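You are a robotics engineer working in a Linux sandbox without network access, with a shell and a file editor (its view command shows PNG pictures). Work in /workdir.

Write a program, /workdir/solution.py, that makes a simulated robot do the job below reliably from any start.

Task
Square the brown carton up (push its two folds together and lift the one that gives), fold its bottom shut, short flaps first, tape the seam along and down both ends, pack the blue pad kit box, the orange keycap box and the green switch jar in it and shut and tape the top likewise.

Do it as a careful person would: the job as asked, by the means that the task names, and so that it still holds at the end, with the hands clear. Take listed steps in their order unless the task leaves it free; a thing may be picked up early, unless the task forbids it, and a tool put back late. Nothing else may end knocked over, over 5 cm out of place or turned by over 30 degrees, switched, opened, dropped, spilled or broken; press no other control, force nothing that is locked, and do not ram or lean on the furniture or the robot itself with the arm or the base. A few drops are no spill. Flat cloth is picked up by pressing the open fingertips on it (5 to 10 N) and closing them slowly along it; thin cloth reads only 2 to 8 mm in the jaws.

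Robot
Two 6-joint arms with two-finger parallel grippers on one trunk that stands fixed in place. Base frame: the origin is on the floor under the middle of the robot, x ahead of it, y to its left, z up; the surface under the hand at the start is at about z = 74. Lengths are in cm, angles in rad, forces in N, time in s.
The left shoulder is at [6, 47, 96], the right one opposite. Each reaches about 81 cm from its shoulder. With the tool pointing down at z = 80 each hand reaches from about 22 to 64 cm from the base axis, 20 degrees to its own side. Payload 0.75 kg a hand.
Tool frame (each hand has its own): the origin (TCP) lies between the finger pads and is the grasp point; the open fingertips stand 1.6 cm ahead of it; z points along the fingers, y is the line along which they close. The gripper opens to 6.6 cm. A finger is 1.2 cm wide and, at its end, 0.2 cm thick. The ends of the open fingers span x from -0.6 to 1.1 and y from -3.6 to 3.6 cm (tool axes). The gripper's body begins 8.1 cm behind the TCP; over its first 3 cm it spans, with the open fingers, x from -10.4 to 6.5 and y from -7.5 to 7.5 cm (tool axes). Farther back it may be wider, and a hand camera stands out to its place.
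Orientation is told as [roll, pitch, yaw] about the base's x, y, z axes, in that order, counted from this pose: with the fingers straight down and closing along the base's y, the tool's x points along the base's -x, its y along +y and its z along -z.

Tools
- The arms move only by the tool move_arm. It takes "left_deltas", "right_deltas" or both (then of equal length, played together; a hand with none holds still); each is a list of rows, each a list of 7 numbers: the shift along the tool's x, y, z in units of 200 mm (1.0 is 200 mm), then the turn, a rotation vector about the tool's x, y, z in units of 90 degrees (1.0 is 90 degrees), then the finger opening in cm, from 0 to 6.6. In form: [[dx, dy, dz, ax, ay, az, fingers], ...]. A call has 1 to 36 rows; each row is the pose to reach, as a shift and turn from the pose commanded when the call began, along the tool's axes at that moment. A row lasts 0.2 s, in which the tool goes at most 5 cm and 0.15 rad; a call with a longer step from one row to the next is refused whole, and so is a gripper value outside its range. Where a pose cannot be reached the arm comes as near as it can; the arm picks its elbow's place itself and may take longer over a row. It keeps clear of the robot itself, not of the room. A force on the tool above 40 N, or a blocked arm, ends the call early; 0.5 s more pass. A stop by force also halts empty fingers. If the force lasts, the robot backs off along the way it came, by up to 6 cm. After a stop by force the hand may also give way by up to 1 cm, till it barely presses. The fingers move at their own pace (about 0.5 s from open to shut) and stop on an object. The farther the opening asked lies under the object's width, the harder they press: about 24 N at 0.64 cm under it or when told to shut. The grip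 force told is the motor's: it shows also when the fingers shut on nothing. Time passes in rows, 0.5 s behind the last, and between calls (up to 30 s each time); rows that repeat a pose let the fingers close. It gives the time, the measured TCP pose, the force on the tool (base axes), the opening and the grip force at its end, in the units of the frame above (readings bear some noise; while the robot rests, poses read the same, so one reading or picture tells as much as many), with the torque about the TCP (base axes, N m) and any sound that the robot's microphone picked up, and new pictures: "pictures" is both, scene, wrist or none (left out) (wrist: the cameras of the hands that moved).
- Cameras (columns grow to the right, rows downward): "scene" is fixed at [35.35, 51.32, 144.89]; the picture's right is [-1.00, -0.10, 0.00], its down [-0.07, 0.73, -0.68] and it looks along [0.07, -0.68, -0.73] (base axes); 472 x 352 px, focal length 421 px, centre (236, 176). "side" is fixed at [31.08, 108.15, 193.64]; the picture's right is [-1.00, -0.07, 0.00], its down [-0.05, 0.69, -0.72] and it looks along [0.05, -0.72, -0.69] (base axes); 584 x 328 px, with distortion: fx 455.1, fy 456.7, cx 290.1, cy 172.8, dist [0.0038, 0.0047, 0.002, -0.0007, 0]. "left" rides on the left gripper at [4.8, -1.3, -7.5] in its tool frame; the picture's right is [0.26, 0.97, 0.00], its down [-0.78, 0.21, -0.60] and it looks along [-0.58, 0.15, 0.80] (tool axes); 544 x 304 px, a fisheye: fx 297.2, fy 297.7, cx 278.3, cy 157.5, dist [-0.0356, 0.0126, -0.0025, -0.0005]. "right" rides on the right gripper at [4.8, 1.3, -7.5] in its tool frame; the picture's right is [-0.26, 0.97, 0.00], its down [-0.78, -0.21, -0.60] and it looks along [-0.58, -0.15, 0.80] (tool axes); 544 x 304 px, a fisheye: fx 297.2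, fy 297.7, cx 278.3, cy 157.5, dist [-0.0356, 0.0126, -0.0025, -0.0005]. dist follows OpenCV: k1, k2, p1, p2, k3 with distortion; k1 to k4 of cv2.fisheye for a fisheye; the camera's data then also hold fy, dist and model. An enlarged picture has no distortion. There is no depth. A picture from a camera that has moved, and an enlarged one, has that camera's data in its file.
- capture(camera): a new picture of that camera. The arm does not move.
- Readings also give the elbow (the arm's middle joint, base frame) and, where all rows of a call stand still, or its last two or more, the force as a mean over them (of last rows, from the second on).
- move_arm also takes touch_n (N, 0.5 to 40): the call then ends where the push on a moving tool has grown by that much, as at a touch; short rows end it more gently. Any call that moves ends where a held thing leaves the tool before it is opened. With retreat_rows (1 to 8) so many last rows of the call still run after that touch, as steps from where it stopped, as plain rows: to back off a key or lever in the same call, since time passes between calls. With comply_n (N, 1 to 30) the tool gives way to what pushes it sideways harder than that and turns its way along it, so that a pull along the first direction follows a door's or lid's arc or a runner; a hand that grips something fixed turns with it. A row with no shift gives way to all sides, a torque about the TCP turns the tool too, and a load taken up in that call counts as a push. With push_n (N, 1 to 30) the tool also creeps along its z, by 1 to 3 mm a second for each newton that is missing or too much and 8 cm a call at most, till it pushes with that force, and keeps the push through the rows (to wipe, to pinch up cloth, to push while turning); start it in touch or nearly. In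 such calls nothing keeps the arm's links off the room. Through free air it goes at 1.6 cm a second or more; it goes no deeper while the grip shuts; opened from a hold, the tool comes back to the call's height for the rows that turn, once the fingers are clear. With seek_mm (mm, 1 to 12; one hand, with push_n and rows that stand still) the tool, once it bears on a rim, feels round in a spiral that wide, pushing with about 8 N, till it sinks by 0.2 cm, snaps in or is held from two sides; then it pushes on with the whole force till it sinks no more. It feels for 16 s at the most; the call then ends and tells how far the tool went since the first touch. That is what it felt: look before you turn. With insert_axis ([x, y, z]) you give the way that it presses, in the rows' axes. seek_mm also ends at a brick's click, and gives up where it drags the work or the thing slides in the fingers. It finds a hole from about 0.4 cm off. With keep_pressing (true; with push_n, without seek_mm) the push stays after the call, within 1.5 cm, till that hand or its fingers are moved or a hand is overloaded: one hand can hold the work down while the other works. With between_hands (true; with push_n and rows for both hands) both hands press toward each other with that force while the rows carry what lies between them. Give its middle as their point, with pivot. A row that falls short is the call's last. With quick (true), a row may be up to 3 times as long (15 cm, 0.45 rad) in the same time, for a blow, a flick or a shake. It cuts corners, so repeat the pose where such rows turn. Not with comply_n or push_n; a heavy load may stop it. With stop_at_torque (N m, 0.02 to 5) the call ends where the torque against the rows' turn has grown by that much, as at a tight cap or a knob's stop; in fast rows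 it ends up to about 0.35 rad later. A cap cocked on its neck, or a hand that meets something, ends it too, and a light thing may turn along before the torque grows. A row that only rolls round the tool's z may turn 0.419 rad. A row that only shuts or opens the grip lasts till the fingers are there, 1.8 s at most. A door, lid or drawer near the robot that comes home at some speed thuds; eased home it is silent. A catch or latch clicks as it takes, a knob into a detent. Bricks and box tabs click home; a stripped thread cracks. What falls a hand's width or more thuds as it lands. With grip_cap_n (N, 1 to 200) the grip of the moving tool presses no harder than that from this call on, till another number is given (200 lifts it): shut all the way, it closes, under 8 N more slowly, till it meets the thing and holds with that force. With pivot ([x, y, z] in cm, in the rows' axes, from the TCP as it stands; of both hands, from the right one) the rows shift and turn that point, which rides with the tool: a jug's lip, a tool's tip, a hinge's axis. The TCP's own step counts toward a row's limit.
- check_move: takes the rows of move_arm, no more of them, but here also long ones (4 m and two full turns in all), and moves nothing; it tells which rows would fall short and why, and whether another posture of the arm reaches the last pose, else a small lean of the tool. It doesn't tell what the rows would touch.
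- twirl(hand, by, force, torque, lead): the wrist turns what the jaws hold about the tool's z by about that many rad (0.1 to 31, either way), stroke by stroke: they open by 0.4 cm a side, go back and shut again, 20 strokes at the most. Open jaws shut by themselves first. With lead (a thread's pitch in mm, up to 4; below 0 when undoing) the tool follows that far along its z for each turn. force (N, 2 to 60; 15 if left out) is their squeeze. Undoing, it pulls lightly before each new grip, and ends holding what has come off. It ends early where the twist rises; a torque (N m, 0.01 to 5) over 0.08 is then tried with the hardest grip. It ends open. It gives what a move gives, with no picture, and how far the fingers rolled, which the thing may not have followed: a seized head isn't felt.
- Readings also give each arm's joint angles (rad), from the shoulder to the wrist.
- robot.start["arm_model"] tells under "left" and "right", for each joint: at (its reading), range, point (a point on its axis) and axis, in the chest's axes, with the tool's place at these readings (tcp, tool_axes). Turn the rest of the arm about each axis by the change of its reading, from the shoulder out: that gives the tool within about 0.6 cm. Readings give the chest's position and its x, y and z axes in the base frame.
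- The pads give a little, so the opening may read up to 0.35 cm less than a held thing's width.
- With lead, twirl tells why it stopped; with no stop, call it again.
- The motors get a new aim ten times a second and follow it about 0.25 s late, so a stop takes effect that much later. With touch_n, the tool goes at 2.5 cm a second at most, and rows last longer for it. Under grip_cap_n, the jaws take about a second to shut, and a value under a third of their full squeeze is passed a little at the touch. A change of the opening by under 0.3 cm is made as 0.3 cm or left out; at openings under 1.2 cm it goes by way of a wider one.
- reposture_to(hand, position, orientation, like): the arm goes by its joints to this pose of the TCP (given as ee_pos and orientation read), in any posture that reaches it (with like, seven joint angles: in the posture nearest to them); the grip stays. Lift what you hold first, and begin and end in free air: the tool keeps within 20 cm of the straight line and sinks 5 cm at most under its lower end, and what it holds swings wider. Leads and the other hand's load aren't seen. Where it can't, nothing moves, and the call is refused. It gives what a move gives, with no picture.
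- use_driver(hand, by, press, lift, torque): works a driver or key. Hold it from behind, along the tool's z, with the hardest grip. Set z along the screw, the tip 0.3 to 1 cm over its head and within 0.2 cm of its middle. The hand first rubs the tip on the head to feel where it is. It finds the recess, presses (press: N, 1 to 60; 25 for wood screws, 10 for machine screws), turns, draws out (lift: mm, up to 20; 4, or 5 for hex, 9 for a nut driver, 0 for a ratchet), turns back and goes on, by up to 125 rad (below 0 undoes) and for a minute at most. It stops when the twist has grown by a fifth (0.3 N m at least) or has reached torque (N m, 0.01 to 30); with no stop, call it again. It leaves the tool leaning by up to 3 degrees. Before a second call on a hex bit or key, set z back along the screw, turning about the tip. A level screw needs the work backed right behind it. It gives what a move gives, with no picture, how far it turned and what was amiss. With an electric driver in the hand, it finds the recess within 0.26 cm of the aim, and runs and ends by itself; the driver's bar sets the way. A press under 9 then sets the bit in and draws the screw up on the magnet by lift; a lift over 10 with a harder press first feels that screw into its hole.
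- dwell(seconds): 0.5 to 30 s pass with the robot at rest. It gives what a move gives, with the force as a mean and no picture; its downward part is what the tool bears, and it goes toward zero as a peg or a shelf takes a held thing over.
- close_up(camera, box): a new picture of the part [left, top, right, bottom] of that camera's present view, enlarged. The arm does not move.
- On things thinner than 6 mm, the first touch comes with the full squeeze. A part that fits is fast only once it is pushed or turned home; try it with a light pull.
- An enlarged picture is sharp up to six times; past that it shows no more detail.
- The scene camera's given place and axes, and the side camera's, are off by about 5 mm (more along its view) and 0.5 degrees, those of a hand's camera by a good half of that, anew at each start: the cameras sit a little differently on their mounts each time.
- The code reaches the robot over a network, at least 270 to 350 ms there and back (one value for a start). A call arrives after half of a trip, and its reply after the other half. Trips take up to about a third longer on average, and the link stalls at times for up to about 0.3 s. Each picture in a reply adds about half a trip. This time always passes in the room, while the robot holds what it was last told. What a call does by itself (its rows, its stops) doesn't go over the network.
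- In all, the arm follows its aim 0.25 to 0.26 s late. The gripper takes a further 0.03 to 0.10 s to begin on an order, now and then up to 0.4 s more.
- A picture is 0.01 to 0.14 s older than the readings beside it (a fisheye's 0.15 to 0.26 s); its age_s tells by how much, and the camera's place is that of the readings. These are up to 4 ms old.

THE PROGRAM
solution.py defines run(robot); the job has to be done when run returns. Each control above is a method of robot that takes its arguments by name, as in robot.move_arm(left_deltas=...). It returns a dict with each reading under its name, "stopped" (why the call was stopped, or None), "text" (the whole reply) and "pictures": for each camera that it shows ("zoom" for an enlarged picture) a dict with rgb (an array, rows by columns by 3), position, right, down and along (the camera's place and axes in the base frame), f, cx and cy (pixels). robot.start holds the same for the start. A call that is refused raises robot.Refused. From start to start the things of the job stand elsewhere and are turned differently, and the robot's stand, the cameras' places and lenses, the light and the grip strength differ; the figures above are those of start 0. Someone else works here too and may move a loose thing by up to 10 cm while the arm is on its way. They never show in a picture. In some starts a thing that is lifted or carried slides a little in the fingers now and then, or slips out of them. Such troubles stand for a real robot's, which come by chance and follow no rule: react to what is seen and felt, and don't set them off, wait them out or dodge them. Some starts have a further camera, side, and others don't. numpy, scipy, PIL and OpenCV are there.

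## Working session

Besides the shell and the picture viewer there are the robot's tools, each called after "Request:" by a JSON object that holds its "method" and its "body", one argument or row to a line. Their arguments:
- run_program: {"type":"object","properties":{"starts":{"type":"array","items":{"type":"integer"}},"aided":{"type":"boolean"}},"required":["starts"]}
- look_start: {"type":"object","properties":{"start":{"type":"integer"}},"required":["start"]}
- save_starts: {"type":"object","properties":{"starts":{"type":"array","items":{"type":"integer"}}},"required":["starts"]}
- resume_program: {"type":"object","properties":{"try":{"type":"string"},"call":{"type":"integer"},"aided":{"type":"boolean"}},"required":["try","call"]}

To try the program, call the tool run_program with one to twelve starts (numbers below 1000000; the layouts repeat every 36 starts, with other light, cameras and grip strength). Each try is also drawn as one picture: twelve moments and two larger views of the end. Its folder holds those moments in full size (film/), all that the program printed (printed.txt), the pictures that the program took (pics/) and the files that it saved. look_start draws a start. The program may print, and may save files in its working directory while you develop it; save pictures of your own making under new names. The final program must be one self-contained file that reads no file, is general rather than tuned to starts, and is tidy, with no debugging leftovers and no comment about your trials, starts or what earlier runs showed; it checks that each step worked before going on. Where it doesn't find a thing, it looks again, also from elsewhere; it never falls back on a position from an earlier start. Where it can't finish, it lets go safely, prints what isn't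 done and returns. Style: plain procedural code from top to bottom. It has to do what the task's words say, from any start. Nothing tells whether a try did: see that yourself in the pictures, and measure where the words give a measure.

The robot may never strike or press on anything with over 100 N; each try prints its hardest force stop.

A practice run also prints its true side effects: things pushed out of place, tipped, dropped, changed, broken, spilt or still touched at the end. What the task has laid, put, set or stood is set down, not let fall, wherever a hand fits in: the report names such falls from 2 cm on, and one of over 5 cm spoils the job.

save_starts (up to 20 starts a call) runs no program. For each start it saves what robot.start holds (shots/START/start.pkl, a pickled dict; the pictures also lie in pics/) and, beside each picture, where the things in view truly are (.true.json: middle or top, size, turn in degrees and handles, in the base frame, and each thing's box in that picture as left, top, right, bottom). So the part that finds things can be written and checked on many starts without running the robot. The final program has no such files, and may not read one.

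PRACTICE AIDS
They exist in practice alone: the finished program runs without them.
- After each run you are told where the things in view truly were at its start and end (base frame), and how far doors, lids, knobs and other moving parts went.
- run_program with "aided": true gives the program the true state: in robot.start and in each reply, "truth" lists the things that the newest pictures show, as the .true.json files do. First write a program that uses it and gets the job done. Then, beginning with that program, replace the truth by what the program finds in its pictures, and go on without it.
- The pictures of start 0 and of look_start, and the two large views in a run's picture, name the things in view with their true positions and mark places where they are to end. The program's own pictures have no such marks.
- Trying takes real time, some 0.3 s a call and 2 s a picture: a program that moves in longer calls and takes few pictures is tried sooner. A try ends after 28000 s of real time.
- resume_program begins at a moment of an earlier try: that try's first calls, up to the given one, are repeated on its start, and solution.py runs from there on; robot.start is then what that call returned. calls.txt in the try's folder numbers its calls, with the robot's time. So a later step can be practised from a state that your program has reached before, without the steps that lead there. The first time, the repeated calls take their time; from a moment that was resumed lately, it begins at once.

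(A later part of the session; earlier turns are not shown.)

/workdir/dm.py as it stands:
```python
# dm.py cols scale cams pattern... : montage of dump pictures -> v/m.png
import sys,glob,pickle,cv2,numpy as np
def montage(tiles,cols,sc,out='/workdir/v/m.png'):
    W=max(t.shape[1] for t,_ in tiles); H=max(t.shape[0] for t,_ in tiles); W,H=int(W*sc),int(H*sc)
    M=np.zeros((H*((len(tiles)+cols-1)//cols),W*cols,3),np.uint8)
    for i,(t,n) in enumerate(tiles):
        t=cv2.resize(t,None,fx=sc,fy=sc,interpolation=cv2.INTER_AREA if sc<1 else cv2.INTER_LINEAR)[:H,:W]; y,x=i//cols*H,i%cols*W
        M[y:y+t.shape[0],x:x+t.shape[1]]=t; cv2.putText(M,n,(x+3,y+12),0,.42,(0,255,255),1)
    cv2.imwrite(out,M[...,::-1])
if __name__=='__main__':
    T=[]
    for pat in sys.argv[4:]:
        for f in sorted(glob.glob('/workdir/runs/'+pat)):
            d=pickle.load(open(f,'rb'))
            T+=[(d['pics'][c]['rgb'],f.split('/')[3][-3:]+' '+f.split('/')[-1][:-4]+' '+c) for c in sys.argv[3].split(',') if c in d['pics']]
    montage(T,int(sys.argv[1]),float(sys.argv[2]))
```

```bash
cd /workdir && cat runs/065_start106/log.txt | cut -c1-200
```

```text
aside blue pad kit box [35.  14.8 74. ] -6.3 (np.float32(2.5), array([35., 26., 74.]), array([1., 0., 0.]))
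  took blue pad kit box l p=[34.9 15.2 77.6] err=[-0.5  0.4 -1. ] F=[-0.  1. -8.] o=5.34 g=9.9
aside orange keycap box [47.6  8.6 74. ] -10.1 (np.float32(2.09845), array([49., 21., 74.]), array([0., 1., 0.]))
  took orange keycap box l p=[47.2  8.6 76.7] err=[-0.4  0.4 -1.1] F=[-0. -0. -4.] o=4.69 g=9.5
aside green switch jar [57.   9.4 74. ] -99 (np.float32(11.684498), array([57., 27., 74.]), array([1., 0., 0.]))
  took green switch jar l p=[56.8  9.5 78.4] err=[-0.3  0.2 -1.4] F=[ 0.  0. -5.] o=4.88 g=9.9
== cleared call 160 t=173
tube: t=182 c=[ 43.9 -24.2  74.6] az=-64 w=[ 0.9  0.4 -0. ] leW=2 
== tube call 175 t=182
  press l p=[ 30.5 -13.7  76.5] err=[-0.1  0.1  0.2] F=[-7. 12.  7.] o=0.0 g=26.2
  press r p=[ 44.8 -38.2  76.8] err=[-0.1 -0.2  0.7] F=[-4. -0. 11.] o=0.0 g=25.6
tube: t=222 c=[ 39.4 -13.3  74.6] az=-88 w=[ 1.  0. -0.] leW=2 
== tube call 204 t=222
lift [-0.01, -0.09] 1.0 0
hover [np.float64(0.05), np.float64(0.1)] span 39.16
given -0.0
  35 l p=[37.1  5.7 75.4] err=[0.9 0.7 0.2] F=[3. 3. 6.] o=0.0 g=22.5
  35 r p=[ 38.5 -32.2  83.5] err=[ 1.2 -2.8 -0.3] F=[  0. -16.  -2.] o=0.86 g=0.1
35: t=260 c=[ 40.3 -12.9  78.5] az=-88 w=[ 1.  0. -0.] leW=2 
tube: t=275 c=[ 35.8 -17.2  74.6] az=-77 w=[ 1.   0.2 -0. ] leW=2 
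== tube call 246 t=275
  LIMIT 250 left ['body'] [25.  -4.3 77.8] [1.22, 0.74, 1.43, 0.0, 0.7, 1.56] 49.4
  LIMIT 251 left ['body'] [25.  -4.3 77.6] [1.22, 0.75, 1.43, 0.0, 0.7, 1.56] 49.4
  LIMIT 252 left ['body'] [25.  -4.3 77.3] [1.22, 0.75, 1.43, 0.0, 0.69, 1.56] 49.4
  LIMIT 253 left ['body'] [25.  -4.3 77.1] [1.22, 0.76, 1.43, 0.0, 0.69, 1.56] 49.4
  LIMIT 254 left ['body'] [25.  -4.3 76.8] [1.22, 0.76, 1.43, 0.0, 0.68, 1.56] 49.4
  LIMIT 255 left ['body'] [25.  -4.3 76.6] [1.22, 0.77, 1.43, 0.0, 0.68, 1.56] 49.4
  LIMIT 256 left ['body'] [25.  -4.3 76.3] [1.22, 0.77, 1.43, 0.0, 0.67, 1.56] 49.4
  LIMIT 257 left ['body'] [25.  -4.3 76.1] [1.22, 0.78, 1.43, 0.0, 0.67, 1.56] 49.4
  press l p=[25.1 -4.4 76.8] err=[ 0.1 -0.1  0.7] F=[-4.  9.  9.] o=0.0 g=25.7
  press r p=[ 33.9 -31.1  76.6] err=[ 0.  -0.3  0.5] F=[-3. -3. 20.] o=0.0 g=26.4
  LIMIT 259 left ['body'] [25.5 -3.8 76.1] [1.2, 0.77, 1.45, 0.01, 0.66, 1.54] 49.1
tube: t=314 c=[ 39.  -13.3  74.6] az=-89 w=[ 1.  0. -0.] leW=2 
== tube call 276 t=314
lift [-0.01, -0.09] 1.3 0
hover [np.float64(0.04), np.float64(0.08)] span 39.05
given 1.34
  35 l p=[37.   5.6 75.4] err=[0.9 0.6 0.2] F=[4. 2. 4.] o=0.0 g=25.4
  35 r p=[ 37.1 -30.8  83.9] err=[ 0.6 -1.3  0.1] F=[ 1. -9. -3.] o=1.23 g=0.0
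35: t=355 c=[ 39.5 -12.3  78.7] az=-90 w=[ 1. -0. -0.] leW=35 
tube: t=376 c=[ 39.  -12.5  77.6] az=-91 w=[ 1. -0. -0.] leW=26 
== tube call 321 t=376
  90 r p=[ 36.5 -16.2  90.2] err=[ 0.2 -0.4 -0.2] F=[-7. -5.  1.] o=4.56 g=0.2
90: t=408 c=[39.2 -5.8 82. ] az=-91 w=[ 1. -0. -0.] leW=89 
press 0.8
  136 r p=[36.5 -7.7 85.1] err=[0.  0.2 0.3] F=[-5. -3.  5.] o=4.58 g=1.3
136: t=425 c=[39.3 -0.2 79.7] az=-91 w=[ 1. -0. -0.] leW=135 
tube: t=446 c=[39.  -5.6 81.9] az=-91 w=[ 1. -0. -0.] leW=91 
== tube call 367 t=446
  LIMIT 370 right ['body'] [31.9 -5.4 89. ] [1.42, 0.66, 1.79, -1.54, 1.32, 0.85] 42.4
  pinch r p=[34.9 -5.1 90. ] err=[0.  0.4 0.4] F=[-1.  2.  5.] o=0.27 g=32.8
standing: t=482 c=[35.5 -5.3 86.6] az=165 w=[-0. -0. -1.] leW=88 
== standing call 379 t=482
ready? [0.5 0.7 0. ] -1
   [5, 5] dc=(0.3,-0.1) daz=1 sh=83 | l 3 tip r=4.8 a=-3 s=0.3 e=(-0.1,0.1,-0.3) o=4.4 | r 3 tip r=4.9 a=0 s=0.3 e=(-0.3,0.2,-0.1) o=4.4
   [20, 20] dc=(0.3,-0.4) daz=1 sh=79 | l 9 tip r=4.7 a=3 s=0.1 e=(-0.8,-0.4,-0.1) o=4.5 | r 9 tip r=5.0 a=7 s=0.2 e=(-1.2,0.6,0.2) o=4.4
   [20, 20] dc=(0.2,-0.4) daz=1 sh=77 | l 10 tip r=4.7 a=6 s=0.1 e=(-1.2,-0.9,0.1) o=4.5 | r 12 tip r=4.6 a=9 s=0.2 e=(-1.7,0.8,0.1) o=4.4
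   [20, 20] dc=(0.2,-0.3) daz=1 sh=77 | l 12 tip r=4.6 a=8 s=0.1 e=(-1.5,-1.2,0.1) o=4.5 | r 14 tip r=4.7 a=11 s=0.1 e=(-2.0,1.0,0.3) o=4.4
   [36, 36] dc=(0.1,-0.3) daz=0 sh=77 | l 29 tip r=4.5 a=24 s=-0.1 e=(-1.9,-1.5,0.3) o=4.5 | r 25 tip r=4.6 a=23 s=-0.1 e=(-2.7,1.0,0.6) o=4.5
   [36, 36] dc=(0.1,-0.1) daz=0 sh=77 | l 34 tip r=4.5 a=29 s=-0.2 e=(-1.7,-1.7,0.6) o=4.5 | r 36 tip r=4.6 a=34 s=-0.3 e=(-2.1,0.8,0.9) o=4.4
   [54, 54] dc=(0.4,0.1) daz=-3 sh=84 | l 56 tip r=4.3 a=50 s=-0.2 e=(-1.3,-1.4,0.5) o=4.5 | r 54 tip r=4.5 a=52 s=-0.1 e=(-2.5,0.8,0.9) o=4.4
   [54, 54] dc=(0.5,0.3) daz=-3 sh=84 | l 57 tip r=4.4 a=53 s=-0.2 e=(-0.7,-0.9,0.5) o=4.4 | r 57 tip r=4.5 a=55 s=-0.1 e=(-1.8,0.7,1.0) o=4.4
   [54, 54] dc=(0.5,0.4) daz=-3 sh=85 | l 57 tip r=4.3 a=52 s=-0.1 e=(-0.5,-0.3,0.2) o=4.4 | r 58 tip r=4.6 a=56 s=-0.1 e=(-1.6,0.6,0.9) o=4.4
   [72, 72] dc=(0.6,-0.0) daz=-3 sh=85 | l 65 tip r=4.3 a=61 s=-0.2 e=(-0.6,-0.4,0.7) o=4.4 | r 66 tip r=4.5 a=65 s=-0.1 e=(-2.1,0.8,1.4) o=4.4
   [90, 90] dc=(0.6,0.2) daz=0 sh=87 | l 91 tip r=4.3 a=86 s=-0.2 e=(-0.3,-0.3,0.7) o=4.4 | r 100 tip r=5.4 a=98 s=-0.3 e=(-0.9,0.4,0.7) o=4.4
   [98, 98] dc=(0.8,0.2) daz=0 sh=87 | l 97 tip r=4.6 a=93 s=-0.1 e=(0.5,-0.1,0.8) o=2.5 | r 105 tip r=6.3 a=104 s=-0.4 e=(0.4,-0.2,-0.3) o=2.5
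   [108, 108] dc=(0.8,0.1) daz=-1 sh=88 | l 110 tip r=4.5 a=107 s=-0.0 e=(0.7,0.1,0.6) o=0.0 | r 102 tip r=5.9 a=103 s=-0.1 e=(0.4,-0.2,-0.2) o=0.0
   [122, 122] dc=(0.8,0.1) daz=-1 sh=88 | l 127 tip r=4.2 a=124 s=0.1 e=(0.8,0.4,0.3) o=0.0 | r 112 tip r=5.9 a=112 s=-0.0 e=(1.0,-0.3,-0.4) o=0.0
   [133, 133] dc=(0.7,0.1) daz=-1 sh=88 | l 138 tip r=4.2 a=135 s=0.1 e=(1.0,0.6,0.1) o=0.0 | r 123 tip r=5.2 a=123 s=-0.0 e=(1.0,-0.3,-0.5) o=0.0
   [142, 142] dc=(0.5,-0.1) daz=1 sh=89 | l 143 tip r=4.1 a=142 s=0.3 e=(1.1,0.6,0.1) o=0.0 | r 132 tip r=4.7 a=132 s=0.0 e=(0.9,-0.3,-0.4) o=0.0
   [149, 149] dc=(0.5,-0.1) daz=1 sh=89 | l 150 tip r=4.1 a=150 s=0.3 e=(1.1,0.6,0.1) o=0.0 | r 139 tip r=4.7 a=138 s=0.1 e=(1.0,-0.2,-0.4) o=0.0
   [155, 155] dc=(0.4,0.0) daz=1 sh=89 | l 152 tip r=4.1 a=151 s=0.2 e=(1.3,0.6,0.2) o=0.0 | r 144 tip r=4.5 a=143 s=0.1 e=(1.2,-0.3,-0.3) o=0.0
   [155, 155] dc=(0.3,-0.0) daz=1 sh=89 | l 152 tip r=4.1 a=151 s=0.2 e=(1.4,0.6,0.3) o=0.0 | r 144 tip r=4.5 a=144 s=0.1 e=(1.3,-0.4,-0.2) o=0.0
shorts: t=557 c=[35.6 -5.4 86.6] az=166 w=[-0. -0. -1.] leB=86 leW=89 riB=91 
== shorts call 472 t=557
   [72, 72] dc=(0.0,0.0) daz=0 sh=89 | l 91 tip r=5.1 a=66 s=-0.1 e=(-0.0,-0.1,0.1) o=4.4 | r 86 tip r=5.0 a=67 s=0.0 e=(-0.0,0.0,0.1) o=4.4
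   [90, 90] dc=(0.0,0.0) daz=0 sh=89 | l 91 tip r=5.1 a=85 s=0.1 e=(0.0,0.0,0.1) o=4.4 | r 90 tip r=5.1 a=89 s=0.0 e=(0.0,0.0,-0.2) o=4.4
   [98, 98] dc=(0.0,0.0) daz=0 sh=89 | l 95 tip r=5.0 a=91 s=0.0 e=(0.2,0.0,0.3) o=2.6 | r 92 tip r=5.0 a=90 s=-0.1 e=(0.2,-0.1,0.1) o=2.6
   [108, 108] dc=(0.2,0.0) daz=0 sh=89 | l 106 tip r=4.4 a=102 s=-0.2 e=(0.1,-0.1,0.4) o=0.0 | r 101 tip r=5.2 a=101 s=-0.0 e=(0.4,-0.2,0.2) o=0.0
   [122, 122] dc=(0.1,0.0) daz=0 sh=89 | l 121 tip r=4.4 a=119 s=-0.1 e=(0.1,-0.1,0.4) o=0.0 | r 123 tip r=5.1 a=122 s=0.0 e=(0.5,-0.2,-0.5) o=0.0
   [133, 133] dc=(0.1,0.0) daz=0 sh=89 | l 128 tip r=4.5 a=127 s=0.0 e=(0.3,-0.1,0.5) o=0.0 | r 128 tip r=4.8 a=128 s=-0.1 e=(0.6,-0.3,-0.6) o=0.0
   [142, 142] dc=(0.1,0.0) daz=0 sh=89 | l 137 tip r=4.4 a=136 s=0.1 e=(0.5,0.1,0.4) o=0.0 | r 134 tip r=4.7 a=134 s=-0.1 e=(0.9,-0.4,-0.6) o=0.0
   [149, 149] dc=(0.1,0.0) daz=0 sh=89 | l 143 tip r=4.4 a=142 s=0.1 e=(0.8,0.2,0.4) o=0.0 | r 140 tip r=4.6 a=140 s=-0.1 e=(1.2,-0.5,-0.6) o=0.0
   [155, 155] dc=(0.1,0.0) daz=0 sh=89 | l 152 tip r=4.4 a=150 s=0.1 e=(0.9,0.3,0.3) o=0.0 | r 144 tip r=4.5 a=145 s=-0.1 e=(1.4,-0.6,-0.5) o=0.0
   [155, 155] dc=(0.1,0.1) daz=0 sh=90 | l 152 tip r=4.4 a=151 s=0.2 e=(1.0,0.5,0.2) o=0.0 | r 147 tip r=4.4 a=147 s=-0.0 e=(1.5,-0.7,-0.5) o=0.0
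shorts: t=605 c=[35.4 -5.5 86.6] az=167 w=[-0. -0. -1.] leB=88 leW=88 riB=92 
== shorts call 523 t=605
   [5, 5] dc=(0.2,0.2) daz=-1 sh=88 | l 3 tip r=5.1 a=1 s=-0.0 e=(-0.2,0.3,-0.1) o=4.2 | r 3 tip r=5.1 a=-2 s=0.1 e=(-0.1,-0.0,-0.1) o=4.2
   [15, 15] dc=(0.3,0.3) daz=-1 sh=88 | l 10 tip r=4.9 a=8 s=0.1 e=(-0.7,0.6,-0.3) o=4.2 | r 10 tip r=5.1 a=6 s=0.1 e=(-0.2,-0.1,-0.1) o=4.3
   [25, 25] dc=(0.3,0.3) daz=-1 sh=88 | l 19 tip r=4.9 a=18 s=0.1 e=(-1.1,0.9,-0.1) o=4.2 | r 21 tip r=4.9 a=17 s=0.1 e=(-0.2,-0.2,-0.2) o=4.2
   [36, 36] dc=(0.3,0.3) daz=-1 sh=88 | l 33 tip r=4.9 a=32 s=0.1 e=(-1.2,1.2,0.1) o=4.2 | r 30 tip r=4.7 a=28 s=0.1 e=(-0.4,-0.3,-0.1) o=4.3
   [48, 48] dc=(0.4,0.3) daz=-1 sh=88 | l 46 tip r=4.9 a=45 s=-0.0 e=(-1.3,1.5,0.3) o=4.2 | r 42 tip r=4.8 a=40 s=0.3 e=(-0.2,-0.3,0.1) o=4.2
   [62, 62] dc=(0.2,0.4) daz=-1 sh=89 | l 59 tip r=5.0 a=58 s=-0.0 e=(-1.1,1.6,0.8) o=3.5 | r 55 tip r=5.0 a=53 s=0.2 e=(-0.0,-0.2,0.5) o=3.6
   [78, 78] dc=(-0.1,0.1) daz=-1 sh=91 | l 75 tip r=5.3 a=73 s=-0.5 e=(-0.3,0.9,1.2) o=2.5 | r 71 tip r=5.3 a=69 s=-0.1 e=(0.2,-0.1,0.9) o=2.5
   [93, 93] dc=(-0.1,0.1) daz=-1 sh=92 | l 90 tip r=5.6 a=88 s=-0.5 e=(0.4,0.4,1.2) o=1.5 | r 87 tip r=5.5 a=85 s=-0.1 e=(0.6,-0.1,1.0) o=1.5
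   [93, 93] dc=(-0.2,-0.0) daz=-1 sh=92 | l 90 tip r=5.6 a=89 s=-0.5 e=(0.8,-0.1,1.2) o=1.5 | r 90 tip r=5.4 a=89 s=-0.1 e=(0.6,0.0,0.9) o=1.5
released: t=648 c=[35.5 -5.3 86.6] az=166 w=[-0. -0. -1.] baB=50 frB=51 leB=88 leW=90 riB=92 
== longs call 570 t=648
  gun r p=[ 38.  -50.5  76.7] err=[-0.1  0.1 -0.2] F=[-1. -1.  2.] o=2.2 g=9.8
  gun up r p=[ 42.5 -52.6  96.8] err=[-0.1  0.  -0.8] F=[ 2.  2. -9.] o=2.17 g=31.7
  hold l p=[28.8 -4.2 93.8] err=[-0.1 -0.5  1.6] F=[-0. -1. 13.] o=3.93 g=0.1
hold: t=727 c=[35.4 -5.2 86.6] az=166 w=[-0. -0. -1.] baB=90 frB=90 leB=90 leW=90 riB=92 
== hold call 630 t=727
   sight lean 16.9 side 9.9 roller [15.1 -4.4  2.2]
   sight lean 17.4 side 0.8 roller [14.8 -0.3  1.6]
  hover r p=[ 47.3  -7.4 113.4] err=[ 0.1 -0.1 -0.3] F=[12. 11.  1.] o=2.17 g=32.2
   lean 17.9 side 0.7 roller [15.1 -0.3  1.1]
hover: t=740 c=[35.4 -5.2 86.6] az=166 w=[-0. -0. -1.] baB=90 frB=90 leB=90 leW=90 riB=92 
== hover call 650 t=740
  wall r p=[ 45.2  -8.  105.2] err=[ 2.  -1.7  0.3] F=[17.  6. -3.] o=2.19 g=33.2
   lean 16.2 side 1.7 roller [12.7 -1.8 -7.4]
wall: t=747 c=[35.4 -5.3 86.7] az=166 w=[-0. -0. -1.] baB=90 frB=90 leB=90 leW=90 riB=92 
  TEXT 661 heard: rip, rip
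  TEXT 662 heard: rip
  on r p=[ 43.7  -6.8 113.7] err=[ 0.1 -0.4  2.2] F=[8. 6. 7.] o=2.17 g=32.3
   lean 12.1 side -0.5 roller [ 9.4 -0.1  1. ]
on: t=764 c=[35.4 -5.4 86.6] az=166 w=[-0. -0. -1.] baB=90 frB=90 leB=91 leW=90 riB=92 
   sight lean 11.6 side -0.4 roller [ 9.2 -0.2  1. ]
  TEXT 673 heard: rip, rip
  mid r p=[ 38.1  -5.1 113.7] err=[ 0.3 -0.4  2.3] F=[6. 5. 7.] o=2.17 g=32.3
   lean 12.4 side -0.5 roller [3.6 0.2 1. ]
mid: t=773 c=[35.4 -5.4 86.6] az=166 w=[-0. -0. -1.] baB=90 frB=90 leB=92 leW=90 riB=92 
== mid call 681 t=773
  TEXT 683 heard: rip, rip, rip, rip
  end r p=[ 26.   -2.1 113.8] err=[ 0.3 -0.4  2.4] F=[4. 6. 8.] o=2.17 g=33.0
   lean 10.7 side -0.8 roller [-9.5  0.3  1. ]
end: t=788 c=[35.4 -5.3 86.6] az=166 w=[-0. -0. -1.] baB=90 frB=90 leB=92 leW=90 riB=92 
  tilt r p=[  6.7   2.8 104.4] err=[-0.2 -0.1  0.4] F=[-0. -1. -1.] o=2.17 g=32.4
   lean 57.1 side 3.1 roller [-14.5  -0.9  -2.1]
tilt: t=802 c=[35.4 -5.3 86.6] az=166 w=[-0. -0. -1.] baB=90 frB=90 leB=92 leW=90 riB=92 
  TEXT 694 heard: rip, rip
  TEXT 695 heard: rip
  near r p=[10.6  1.8 98.8] err=[-1.5  0.2  0.4] F=[-6.  2.  0.] o=2.22 g=32.8
   lean 52.6 side 1.6 roller [-11.4  -0.6  -8.8]
near: t=817 c=[36.8 -5.4 86.6] az=170 w=[-0. -0. -1.] baB=90 frB=90 leB=91 leW=90 riB=92 
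  TEXT 700 heard: snap
  off r p=[ 29.5  -3.1 119.2] err=[-0.1 -0.4  0.8] F=[ -4.  -7. -10.] o=2.2 g=32.7
   lean 6.0 side 0.9 roller [-7.5 -0.3  6.4]
off: t=833 c=[36.7 -5.1 86.6] az=171 w=[-0. -0. -1.] baB=90 frB=90 leB=91 leW=90 riB=92 
== taped call 706 t=833
{'name': 'red tape gun', 'centre': [44.3, -51.9, 76.9], 'size': [30.7, 12.5, 5.8], 'yaw': -25.0, 'tilt': 0, 'foot_top_z': [74.0, 79.8], 'handles': [[35.1, -49.5, 76.9]]}
closed: t=870 c=[36.7 -5.1 86.6] az=171 w=[-0. -0. -1.] baB=90 frB=90 leB=91 leW=90 riB=92 
== closed call 741 t=870
  squeeze l p=[39.7  4.  84.4] err=[1.3 1.  0. ] F=[-6. 14.  7.] o=2.15 g=0.1
  squeeze r p=[ 36.3 -14.1  84.1] err=[ 0.6 -0.8 -0.1] F=[ -7. -12.   8.] o=2.13 g=0.1
squeeze: t=891 c=[37.7 -5.  86.6] az=170 w=[-0. -0. -1.] baB=90 frB=90 leB=91 leW=90 riB=92 
  turned l p=[37.1  6.5 85.4] err=[ 1.3  1.2 -0.3] F=[5. 5. 2.] o=2.19 g=0.5
  turned r p=[ 33.  -11.5  85.6] err=[ 0.5 -0.7 -0.2] F=[ 1. -6.  4.] o=2.19 g=0.1
turned: t=903 c=[36.2 -2.7 83.2] az=-12 w=[ 0.  -0.1  1. ] baB=90 frB=90 leB=90 leW=90 riB=90 
flipped: t=910 c=[36.3 -2.7 79.2] az=-11 w=[-0. -0.  1.] baB=90 frB=90 leB=90 leW=90 riB=90 
== flipped call 757 t=910
ready? [ 1.3 -0.2  0. ] 3
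  spread l p=[38.5 11.2 87.3] err=[-1.  -1.6  0.9] F=[-5. -2.  9.] o=6.59 g=0.2
  spread r p=[ 33.2 -17.2  87.4] err=[-0.3  1.   1.1] F=[-3.  3. 11.] o=6.59 g=0.0
spread: t=940 c=[35.4 -2.8 79.2] az=-10 w=[-0. -0.  1.] baB=90 baT=-61 frB=90 frT=-65 leB=90 leW=90 riB=90 
== spread call 781 t=944
  took blue pad kit box l p=[35.6 26.7 78.1] err=[-0.4  0.3 -0.6] F=[ 3. -2. -8.] o=5.36 g=10.1
  in l p=[30.  -2.5 79.5] err=[-0.1  0.1 -0.5] F=[ 10. -14.  -6.] o=5.36 g=9.7
  down l p=[30.  -2.6 78.7] err=[0.2 0.  0.4] F=[ 2. -3.  1.] o=5.36 g=9.7
   {'blue': (array([-6.1,  0.3,  2.6]), -1), 'oran': (array([ 8.8, 25.3,  1.3]), 11), 'gree': (array([15.9, 33. ,  2.3]), 11)}
  took orange keycap box l p=[48.9 19.9 77.1] err=[-0.2  0.4 -0.7] F=[ 8. -4. -6.] o=4.69 g=10.5
  in l p=[41.  -4.4 79.3] err=[0.2 0.3 0.1] F=[-8. 11.  2.] o=4.69 g=9.6
  down l p=[41.3 -4.8 77.6] err=[ 0.2 -0.1  0.2] F=[-9. 10.  4.] o=4.69 g=9.7
   {'blue': (array([-6.1,  0.5,  2.6]), 0), 'oran': (array([6.3, 0.3, 2. ]), 1), 'gree': (array([15.8, 32.9,  2.3]), 11)}
  took green switch jar l p=[57.3 26.9 79. ] err=[-0.4  0.  -0.8] F=[-1. -2. -6.] o=4.88 g=9.7
  in l p=[35.6 -4.3 80.4] err=[ 0.  -0.1  0.2] F=[ 1. -2.  4.] o=4.88 g=9.7
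  down l p=[35.6 -4.4 78.8] err=[ 0.  -0.1  0.3] F=[-0. -0.  4.] o=4.88 g=9.5
   {'blue': (array([-6.7,  0.3,  2.6]), -2), 'oran': (array([ 6.1, -0.1,  2. ]), 0), 'gree': (array([ 0.1, -1.9,  2.6]), -68)}
packed: t=1149 c=[36.  -2.2 79.2] az=-10 w=[-0. -0.  1.] baB=90 baT=-31 frB=90 frT=-33 leB=90 leW=90 riB=90 
== packed call 971 t=1149
   [5, 5] dc=(0.0,0.0) daz=0 sh=90 | l 4 tip r=4.7 a=-3 s=0.0 e=(-0.3,0.0,-0.3) o=4.4 | r 4 tip r=4.7 a=-1 s=0.0 e=(-0.1,0.0,-0.3) o=4.4
   [20, 20] dc=(0.1,-0.3) daz=0 sh=90 | l 14 tip r=4.7 a=8 s=0.0 e=(-0.8,-0.3,-0.1) o=4.5 | r 11 tip r=4.8 a=8 s=0.0 e=(-0.8,0.3,-0.1) o=4.5
   [20, 20] dc=(0.2,-0.4) daz=0 sh=90 | l 14 tip r=4.7 a=8 s=-0.1 e=(-1.0,-0.7,0.0) o=4.5 | r 13 tip r=4.5 a=10 s=-0.1 e=(-1.3,0.5,-0.2) o=4.5
   [36, 36] dc=(0.1,-0.4) daz=-1 sh=90 | l 33 tip r=4.6 a=27 s=-0.1 e=(-1.3,-1.0,0.2) o=4.5 | r 25 tip r=4.4 a=21 s=-0.0 e=(-2.1,0.8,0.2) o=4.5
   [36, 36] dc=(0.1,-0.4) daz=-1 sh=90 | l 35 tip r=4.5 a=30 s=-0.0 e=(-1.2,-1.3,0.3) o=4.4 | r 34 tip r=4.2 a=31 s=-0.4 e=(-1.9,0.8,0.3) o=4.4
   [54, 54] dc=(0.1,0.1) daz=-1 sh=90 | l 55 tip r=4.4 a=51 s=-0.0 e=(-1.1,-1.0,0.2) o=4.4 | r 54 tip r=4.2 a=54 s=-0.2 e=(-1.9,0.6,0.2) o=4.5
   [54, 54] dc=(0.2,0.1) daz=-1 sh=90 | l 56 tip r=4.4 a=51 s=-0.0 e=(-0.7,-0.8,0.3) o=4.4 | r 56 tip r=4.2 a=56 s=-0.3 e=(-1.3,0.5,0.2) o=4.4
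   [72, 72] dc=(0.2,0.2) daz=-1 sh=90 | l 72 tip r=4.4 a=68 s=-0.1 e=(-0.7,-0.6,0.3) o=4.4 | r 70 tip r=4.3 a=70 s=-0.3 e=(-1.4,0.2,0.3) o=4.4
   [90, 90] dc=(0.2,0.2) daz=-1 sh=90 | l 89 tip r=4.5 a=87 s=-0.1 e=(-0.4,-0.4,0.4) o=4.4 | r 89 tip r=4.4 a=90 s=-0.2 e=(-1.1,0.1,0.4) o=4.4
   [98, 98] dc=(0.2,0.2) daz=-1 sh=90 | l 94 tip r=5.1 a=92 s=-0.0 e=(0.5,-0.2,0.6) o=2.5 | r 96 tip r=5.0 a=96 s=-0.4 e=(-0.1,-0.3,0.2) o=2.5
   [108, 108] dc=(0.2,0.1) daz=-1 sh=90 | l 102 tip r=5.0 a=102 s=0.1 e=(0.7,0.0,0.6) o=0.0 | r 110 tip r=5.9 a=111 s=-0.2 e=(0.8,-0.4,-0.8) o=0.0
   [122, 122] dc=(0.2,0.1) daz=-1 sh=90 | l 117 tip r=4.9 a=117 s=0.1 e=(1.1,0.3,0.5) o=0.0 | r 113 tip r=5.2 a=114 s=-0.1 e=(1.1,-0.4,-0.6) o=0.0
   [133, 133] dc=(0.2,0.2) daz=-1 sh=90 | l 130 tip r=4.4 a=130 s=-0.2 e=(1.1,0.4,0.4) o=0.0 | r 119 tip r=4.4 a=120 s=-0.3 e=(1.2,-0.7,-0.0) o=0.0
   [133, 142] dc=(0.2,0.2) daz=-1 sh=90 | l 130 tip r=4.4 a=131 s=-0.2 e=(1.1,0.5,0.3) o=0.0 | r 134 tip r=4.5 a=135 s=0.0 e=(1.1,-0.6,-0.1) o=0.0
   [133, 149] dc=(0.2,0.2) daz=-1 sh=90 | l 130 tip r=4.3 a=130 s=-0.2 e=(1.2,0.6,0.3) o=0.0 | r 145 tip r=4.8 a=146 s=0.2 e=(1.1,-0.5,-0.6) o=0.0
   [133, 149] dc=(0.2,0.2) daz=-1 sh=90 | l 130 tip r=4.3 a=130 s=-0.3 e=(1.2,0.6,0.3) o=0.0 | r 141 tip r=4.4 a=142 s=0.2 e=(1.0,-0.4,-0.5) o=0.0
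   [133, 149] dc=(0.2,0.2) daz=-1 sh=90 | l 130 tip r=4.2 a=130 s=-0.3 e=(1.2,0.6,0.3) o=0.0 | r 139 tip r=4.1 a=140 s=-0.1 e=(0.9,-0.5,-0.1) o=0.0
shorts: t=1222 c=[36.3 -2.  79.2] az=-11 w=[-0. -0.  1.] baB=90 baT=-31 frB=90 frT=-33 leB=90 leT=78 leW=90 riB=90 riT=83 
== shorts call 1058 t=1222
   [-55, -35] dc=(5.0,-0.0) daz=0 sh=90 | l -33 tip r=5.1 a=-59 s=-5.0 e=(-0.0,0.0,0.0) o=6.6 | r -30 tip r=5.0 a=-38 s=5.0 e=(0.1,0.0,0.0) o=4.8
   [-65, -22] dc=(5.0,-0.0) daz=0 sh=90 | l -32 tip r=2.4 a=-73 s=-5.0 e=(-0.1,0.0,0.1) o=6.6 | r -23 tip r=5.0 a=-29 s=5.0 e=(-0.0,0.0,-0.3) o=4.8
   [0, -12] dc=(5.0,-0.0) daz=0 sh=90 | l -22 tip r=1.4 a=-149 s=-4.6 e=(-0.4,0.4,0.2) o=5.8 | r -11 tip r=4.6 a=-17 s=4.9 e=(-0.1,-0.1,-0.2) o=4.2
   [0, 5] dc=(5.0,0.1) daz=0 sh=90 | l -18 tip r=1.3 a=-158 s=-4.6 e=(-0.5,0.7,0.2) o=5.8 | r 1 tip r=4.8 a=-2 s=4.9 e=(-0.3,-0.1,-0.5) o=4.3
   [0, 15] dc=(5.0,0.2) daz=1 sh=90 | l -16 tip r=1.3 a=-174 s=-4.7 e=(-0.4,0.8,0.2) o=5.8 | r 11 tip r=4.8 a=9 s=5.0 e=(-0.3,-0.2,-0.4) o=4.3
   [0, 25] dc=(5.0,0.4) daz=1 sh=90 | l -17 tip r=1.6 a=-179 s=-5.1 e=(-0.5,0.6,-0.2) o=5.8 | r 21 tip r=4.8 a=18 s=5.2 e=(-0.2,-0.0,-0.3) o=4.2
   [0, 36] dc=(5.0,0.8) daz=1 sh=90 | l -16 tip r=1.5 a=-177 s=-5.1 e=(-0.8,0.4,-0.2) o=5.8 | r 26 tip r=4.8 a=25 s=5.2 e=(-0.1,0.0,0.0) o=4.2
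   [0, 48] dc=(5.1,0.8) daz=1 sh=90 | l -16 tip r=1.5 a=180 s=-5.1 e=(-1.0,0.3,-0.1) o=5.9 | r 39 tip r=4.9 a=39 s=5.3 e=(0.2,0.1,0.2) o=4.2
   [0, 62] dc=(5.2,0.5) daz=1 sh=90 | l -16 tip r=1.5 a=178 s=-5.1 e=(-1.0,0.4,-0.1) o=5.8 | r 54 tip r=5.2 a=53 s=5.3 e=(0.3,0.1,0.5) o=3.5
   [0, 78] dc=(5.3,0.4) daz=1 sh=90 | l -16 tip r=1.5 a=-180 s=-5.1 e=(-0.9,0.5,-0.1) o=5.8 | r 69 tip r=5.4 a=68 s=5.3 e=(0.5,0.1,0.8) o=2.5
   [0, 94] dc=(5.2,-0.1) daz=2 sh=90 | l -17 tip r=1.5 a=-177 s=-5.2 e=(-0.4,0.3,-0.1) o=5.8 | r 86 tip r=5.3 a=86 s=5.3 e=(0.9,-0.0,0.9) o=0.0
   [-15] dc=(5.2,-0.1) daz=2 sh=90 | l -23 tip r=5.0 a=-26 s=-4.9 e=(-0.4,0.1,-0.0) o=4.2
   [5] dc=(5.3,-0.2) daz=1 sh=90 | l -5 tip r=5.0 a=-7 s=-4.9 e=(-0.7,0.2,-0.3) o=4.2
   [15] dc=(5.3,-0.2) daz=1 sh=90 | l 7 tip r=5.0 a=6 s=-4.9 e=(-0.7,0.5,-0.1) o=4.2
   [25] dc=(5.3,-0.3) daz=1 sh=90 | l 20 tip r=4.9 a=19 s=-5.1 e=(-0.5,0.5,-0.0) o=4.2
   [36] dc=(5.3,-0.3) daz=1 sh=90 | l 28 tip r=5.0 a=27 s=-5.1 e=(-0.5,0.5,0.2) o=4.2
   [48] dc=(5.3,-0.3) daz=1 sh=90 | l 40 tip r=5.0 a=40 s=-5.1 e=(-0.4,0.5,0.4) o=4.2
   [62] dc=(5.3,-0.3) daz=1 sh=90 | l 54 tip r=5.1 a=55 s=-5.1 e=(-0.1,0.6,0.7) o=3.5
   [78] dc=(5.3,-0.4) daz=1 sh=90 | l 68 tip r=5.1 a=67 s=-5.2 e=(0.2,0.6,1.2) o=2.5
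   [93] dc=(5.3,-0.4) daz=1 sh=90 | l 86 tip r=5.2 a=86 s=-5.3 e=(0.6,0.5,1.2) o=1.6
   [93] dc=(5.3,-0.4) daz=1 sh=90 | l 90 tip r=4.9 a=90 s=-5.5 e=(0.6,0.2,1.1) o=1.6
released: t=1303 c=[36.5 -2.5 79.2] az=-10 w=[-0. -0.  1.] baB=90 baT=52 frT=50 leB=90 leT=87 leW=90 riT=87 
== longs call 1145 t=1303
  gun r p=[ 38.8 -51.2  76.8] err=[-0.   0.  -0.1] F=[ 0. -0.  1.] o=2.2 g=9.8
  gun up r p=[ 43.1 -53.5  96.9] err=[-0.1 -0.1 -0.7] F=[ 3.  0. -7.] o=2.17 g=32.4
  hold l p=[30.  -1.7 86.4] err=[ 0.2 -0.4  1.3] F=[-1. -1. 17.] o=3.95 g=0.2
hold: t=1382 c=[36.5 -2.5 79.2] az=-10 w=[-0. -0.  1.] baB=90 baT=90 frB=90 frT=90 leB=90 leT=90 leW=90 riT=90 
== hold call 1206 t=1382
   sight lean 16.9 side 7.9 roller [15.4 -3.5  1.9]
   sight lean 17.6 side 1.5 roller [14.8 -0.4  1.7]
  hover r p=[ 48.2  -3.8 106.4] err=[-0.   0.  -0.1] F=[12. 12. -1.] o=2.17 g=32.4
   lean 17.4 side 0.3 roller [14.8 -0.1  1.2]
hover: t=1396 c=[36.5 -2.5 79.2] az=-10 w=[-0. -0.  1.] baB=90 baT=90 frT=90 leB=90 leT=90 leW=90 riT=90 
== hover call 1227 t=1396
  TEXT 1229 heard: rip
  wall r p=[46.5 -4.6 98.3] err=[ 2.3 -1.5  0.6] F=[17.  8. -6.] o=2.17 g=32.4
   lean 15.4 side 1.2 roller [12.5 -1.6 -7. ]
wall: t=1403 c=[36.5 -2.6 79.2] az=-10 w=[-0. -0.  1.] baB=90 baT=90 frT=90 leB=90 leT=90 leW=90 riT=90 
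  TEXT 1238 heard: rip, snap, rip, rip, rip, rip
  on r p=[ 45.7  -3.9 106.2] err=[ 1.  -0.7  2. ] F=[8. 4. 1.] o=2.19 g=32.1
   lean 13.1 side -1.5 roller [10.1  0.3  0.8]
on: t=1420 c=[36.5 -2.6 79.2] az=-10 w=[-0. -0.  1.] baB=90 baT=90 frT=90 leB=90 leT=90 leW=90 riT=90 
   sight lean 13.0 side -2.1 roller [10.   0.5  0.8]
  TEXT 1250 heard: rip, rip
  mid r p=[ 39.3  -2.  106.3] err=[ 0.5 -0.   2. ] F=[7. 7. 4.] o=2.19 g=32.7
   lean 12.7 side -0.2 roller [3.9 0.4 0.8]
mid: t=1429 c=[36.5 -2.6 79.2] az=-10 w=[-0. -0.  1.] baB=90 baT=90 frT=90 leB=90 leT=90 leW=90 riT=90 
== mid call 1258 t=1429
  TEXT 1260 heard: rip, rip, rip, rip
  end r p=[ 26.9   0.2 106.4] err=[0.4 0.1 2.2] F=[5. 7. 4.] o=2.17 g=32.2
   lean 11.9 side -0.1 roller [-9.   0.4  0.8]
end: t=1444 c=[36.5 -2.6 79.2] az=-10 w=[-0. -0.  1.] baB=90 baT=90 frT=90 leB=90 leT=90 leW=90 riT=90 
  tilt r p=[ 7.2  3.6 97.5] err=[-0.1  0.2  0.8] F=[-1.  1. -1.] o=2.17 g=31.8
   lean 57.8 side 3.8 roller [-14.2  -1.   -1.6]
tilt: t=1458 c=[36.5 -2.6 79.2] az=-10 w=[-0. -0.  1.] baB=90 baT=90 frT=90 leB=90 leT=90 leW=90 riT=90 
  TEXT 1271 heard: rip
  TEXT 1272 heard: rip, snap, rip, rip
  near r p=[10.9  3.3 92.5] err=[-1.7  0.7  1.3] F=[-6. -1.  5.] o=2.26 g=32.6
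   lean 51.2 side -0.8 roller [-12.    0.7  -8.2]
near: t=1473 c=[37.3 -2.4 79.2] az=-9 w=[-0. -0.  1.] baB=90 baT=90 frT=90 leB=90 leT=90 leW=90 riT=90 
  TEXT 1277 heard: snap
  off r p=[ 30.5  -0.8 112.5] err=[ 0.1 -0.3  1.3] F=[-4. -8. -9.] o=2.17 g=32.1
   lean 9.0 side -1.5 roller [-6.3  0.5  6.7]
off: t=1489 c=[37.2 -2.3 79.2] az=-8 w=[-0. -0.  1.] baB=90 baT=90 frT=90 leB=90 leT=90 leW=90 riT=90 
== taped call 1283 t=1489
{'name': 'red tape gun', 'centre': [45.6, -52.7, 76.9], 'size': [30.7, 12.5, 5.8], 'yaw': -26.0, 'tilt': 0, 'foot_top_z': [74.0, 79.8], 'handles': [[36.5, -50.2, 76.9]]}
FAILED *{h: look_pose(h, eyes[h], at(c, TABLE + height)) for h in HANDS})
    ~~~~~~~~^^^^^^^^^^^^^^^^^^^^^^^^^^^^^^^^^^^^^^^^^^^^^^^^^^^^^^^^^^^^^^^^^^^^
  File "solution.py", line 253, in go_clear
    move(**low)
    ~~~~^^^^^^^
  File "solution.py", line 173, in move
    reply = S['reply'] = S['robot'].move_arm(**deltas, **options)
                         ~~~~~~~~~~~~~~~~~~~^^^^^^^^^^^^^^^^^^^^^
  File "solution.py", line 310, in g
    r = f(**k)
           ~~~~~~~~~~~~^^
Refused: row 1 steps farther than a row can; nothing moved
```

```bash
cd /workdir; ls runs/065_start106; tail -c 2500 runs/065_start106/printed.txt
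```

```text
calls.txt
data
film
film.png
log.txt
pics
printed.txt
s01_closed.png
s02_packed.png
solution.py
state
```

```bash
cd /workdir && export OMP_NUM_THREADS=1 OPENBLAS_NUM_THREADS=1 && python3 dm.py 3 0.7 right '06[45]*/data/*far_wall*' && cp v/m.png v/a.png && python3 dm.py 4 0.55 left '065*/data/*packed*' '064_start10[13]/data/*packed*' && cp v/m.png v/b.png
```

```text
(no output)
```

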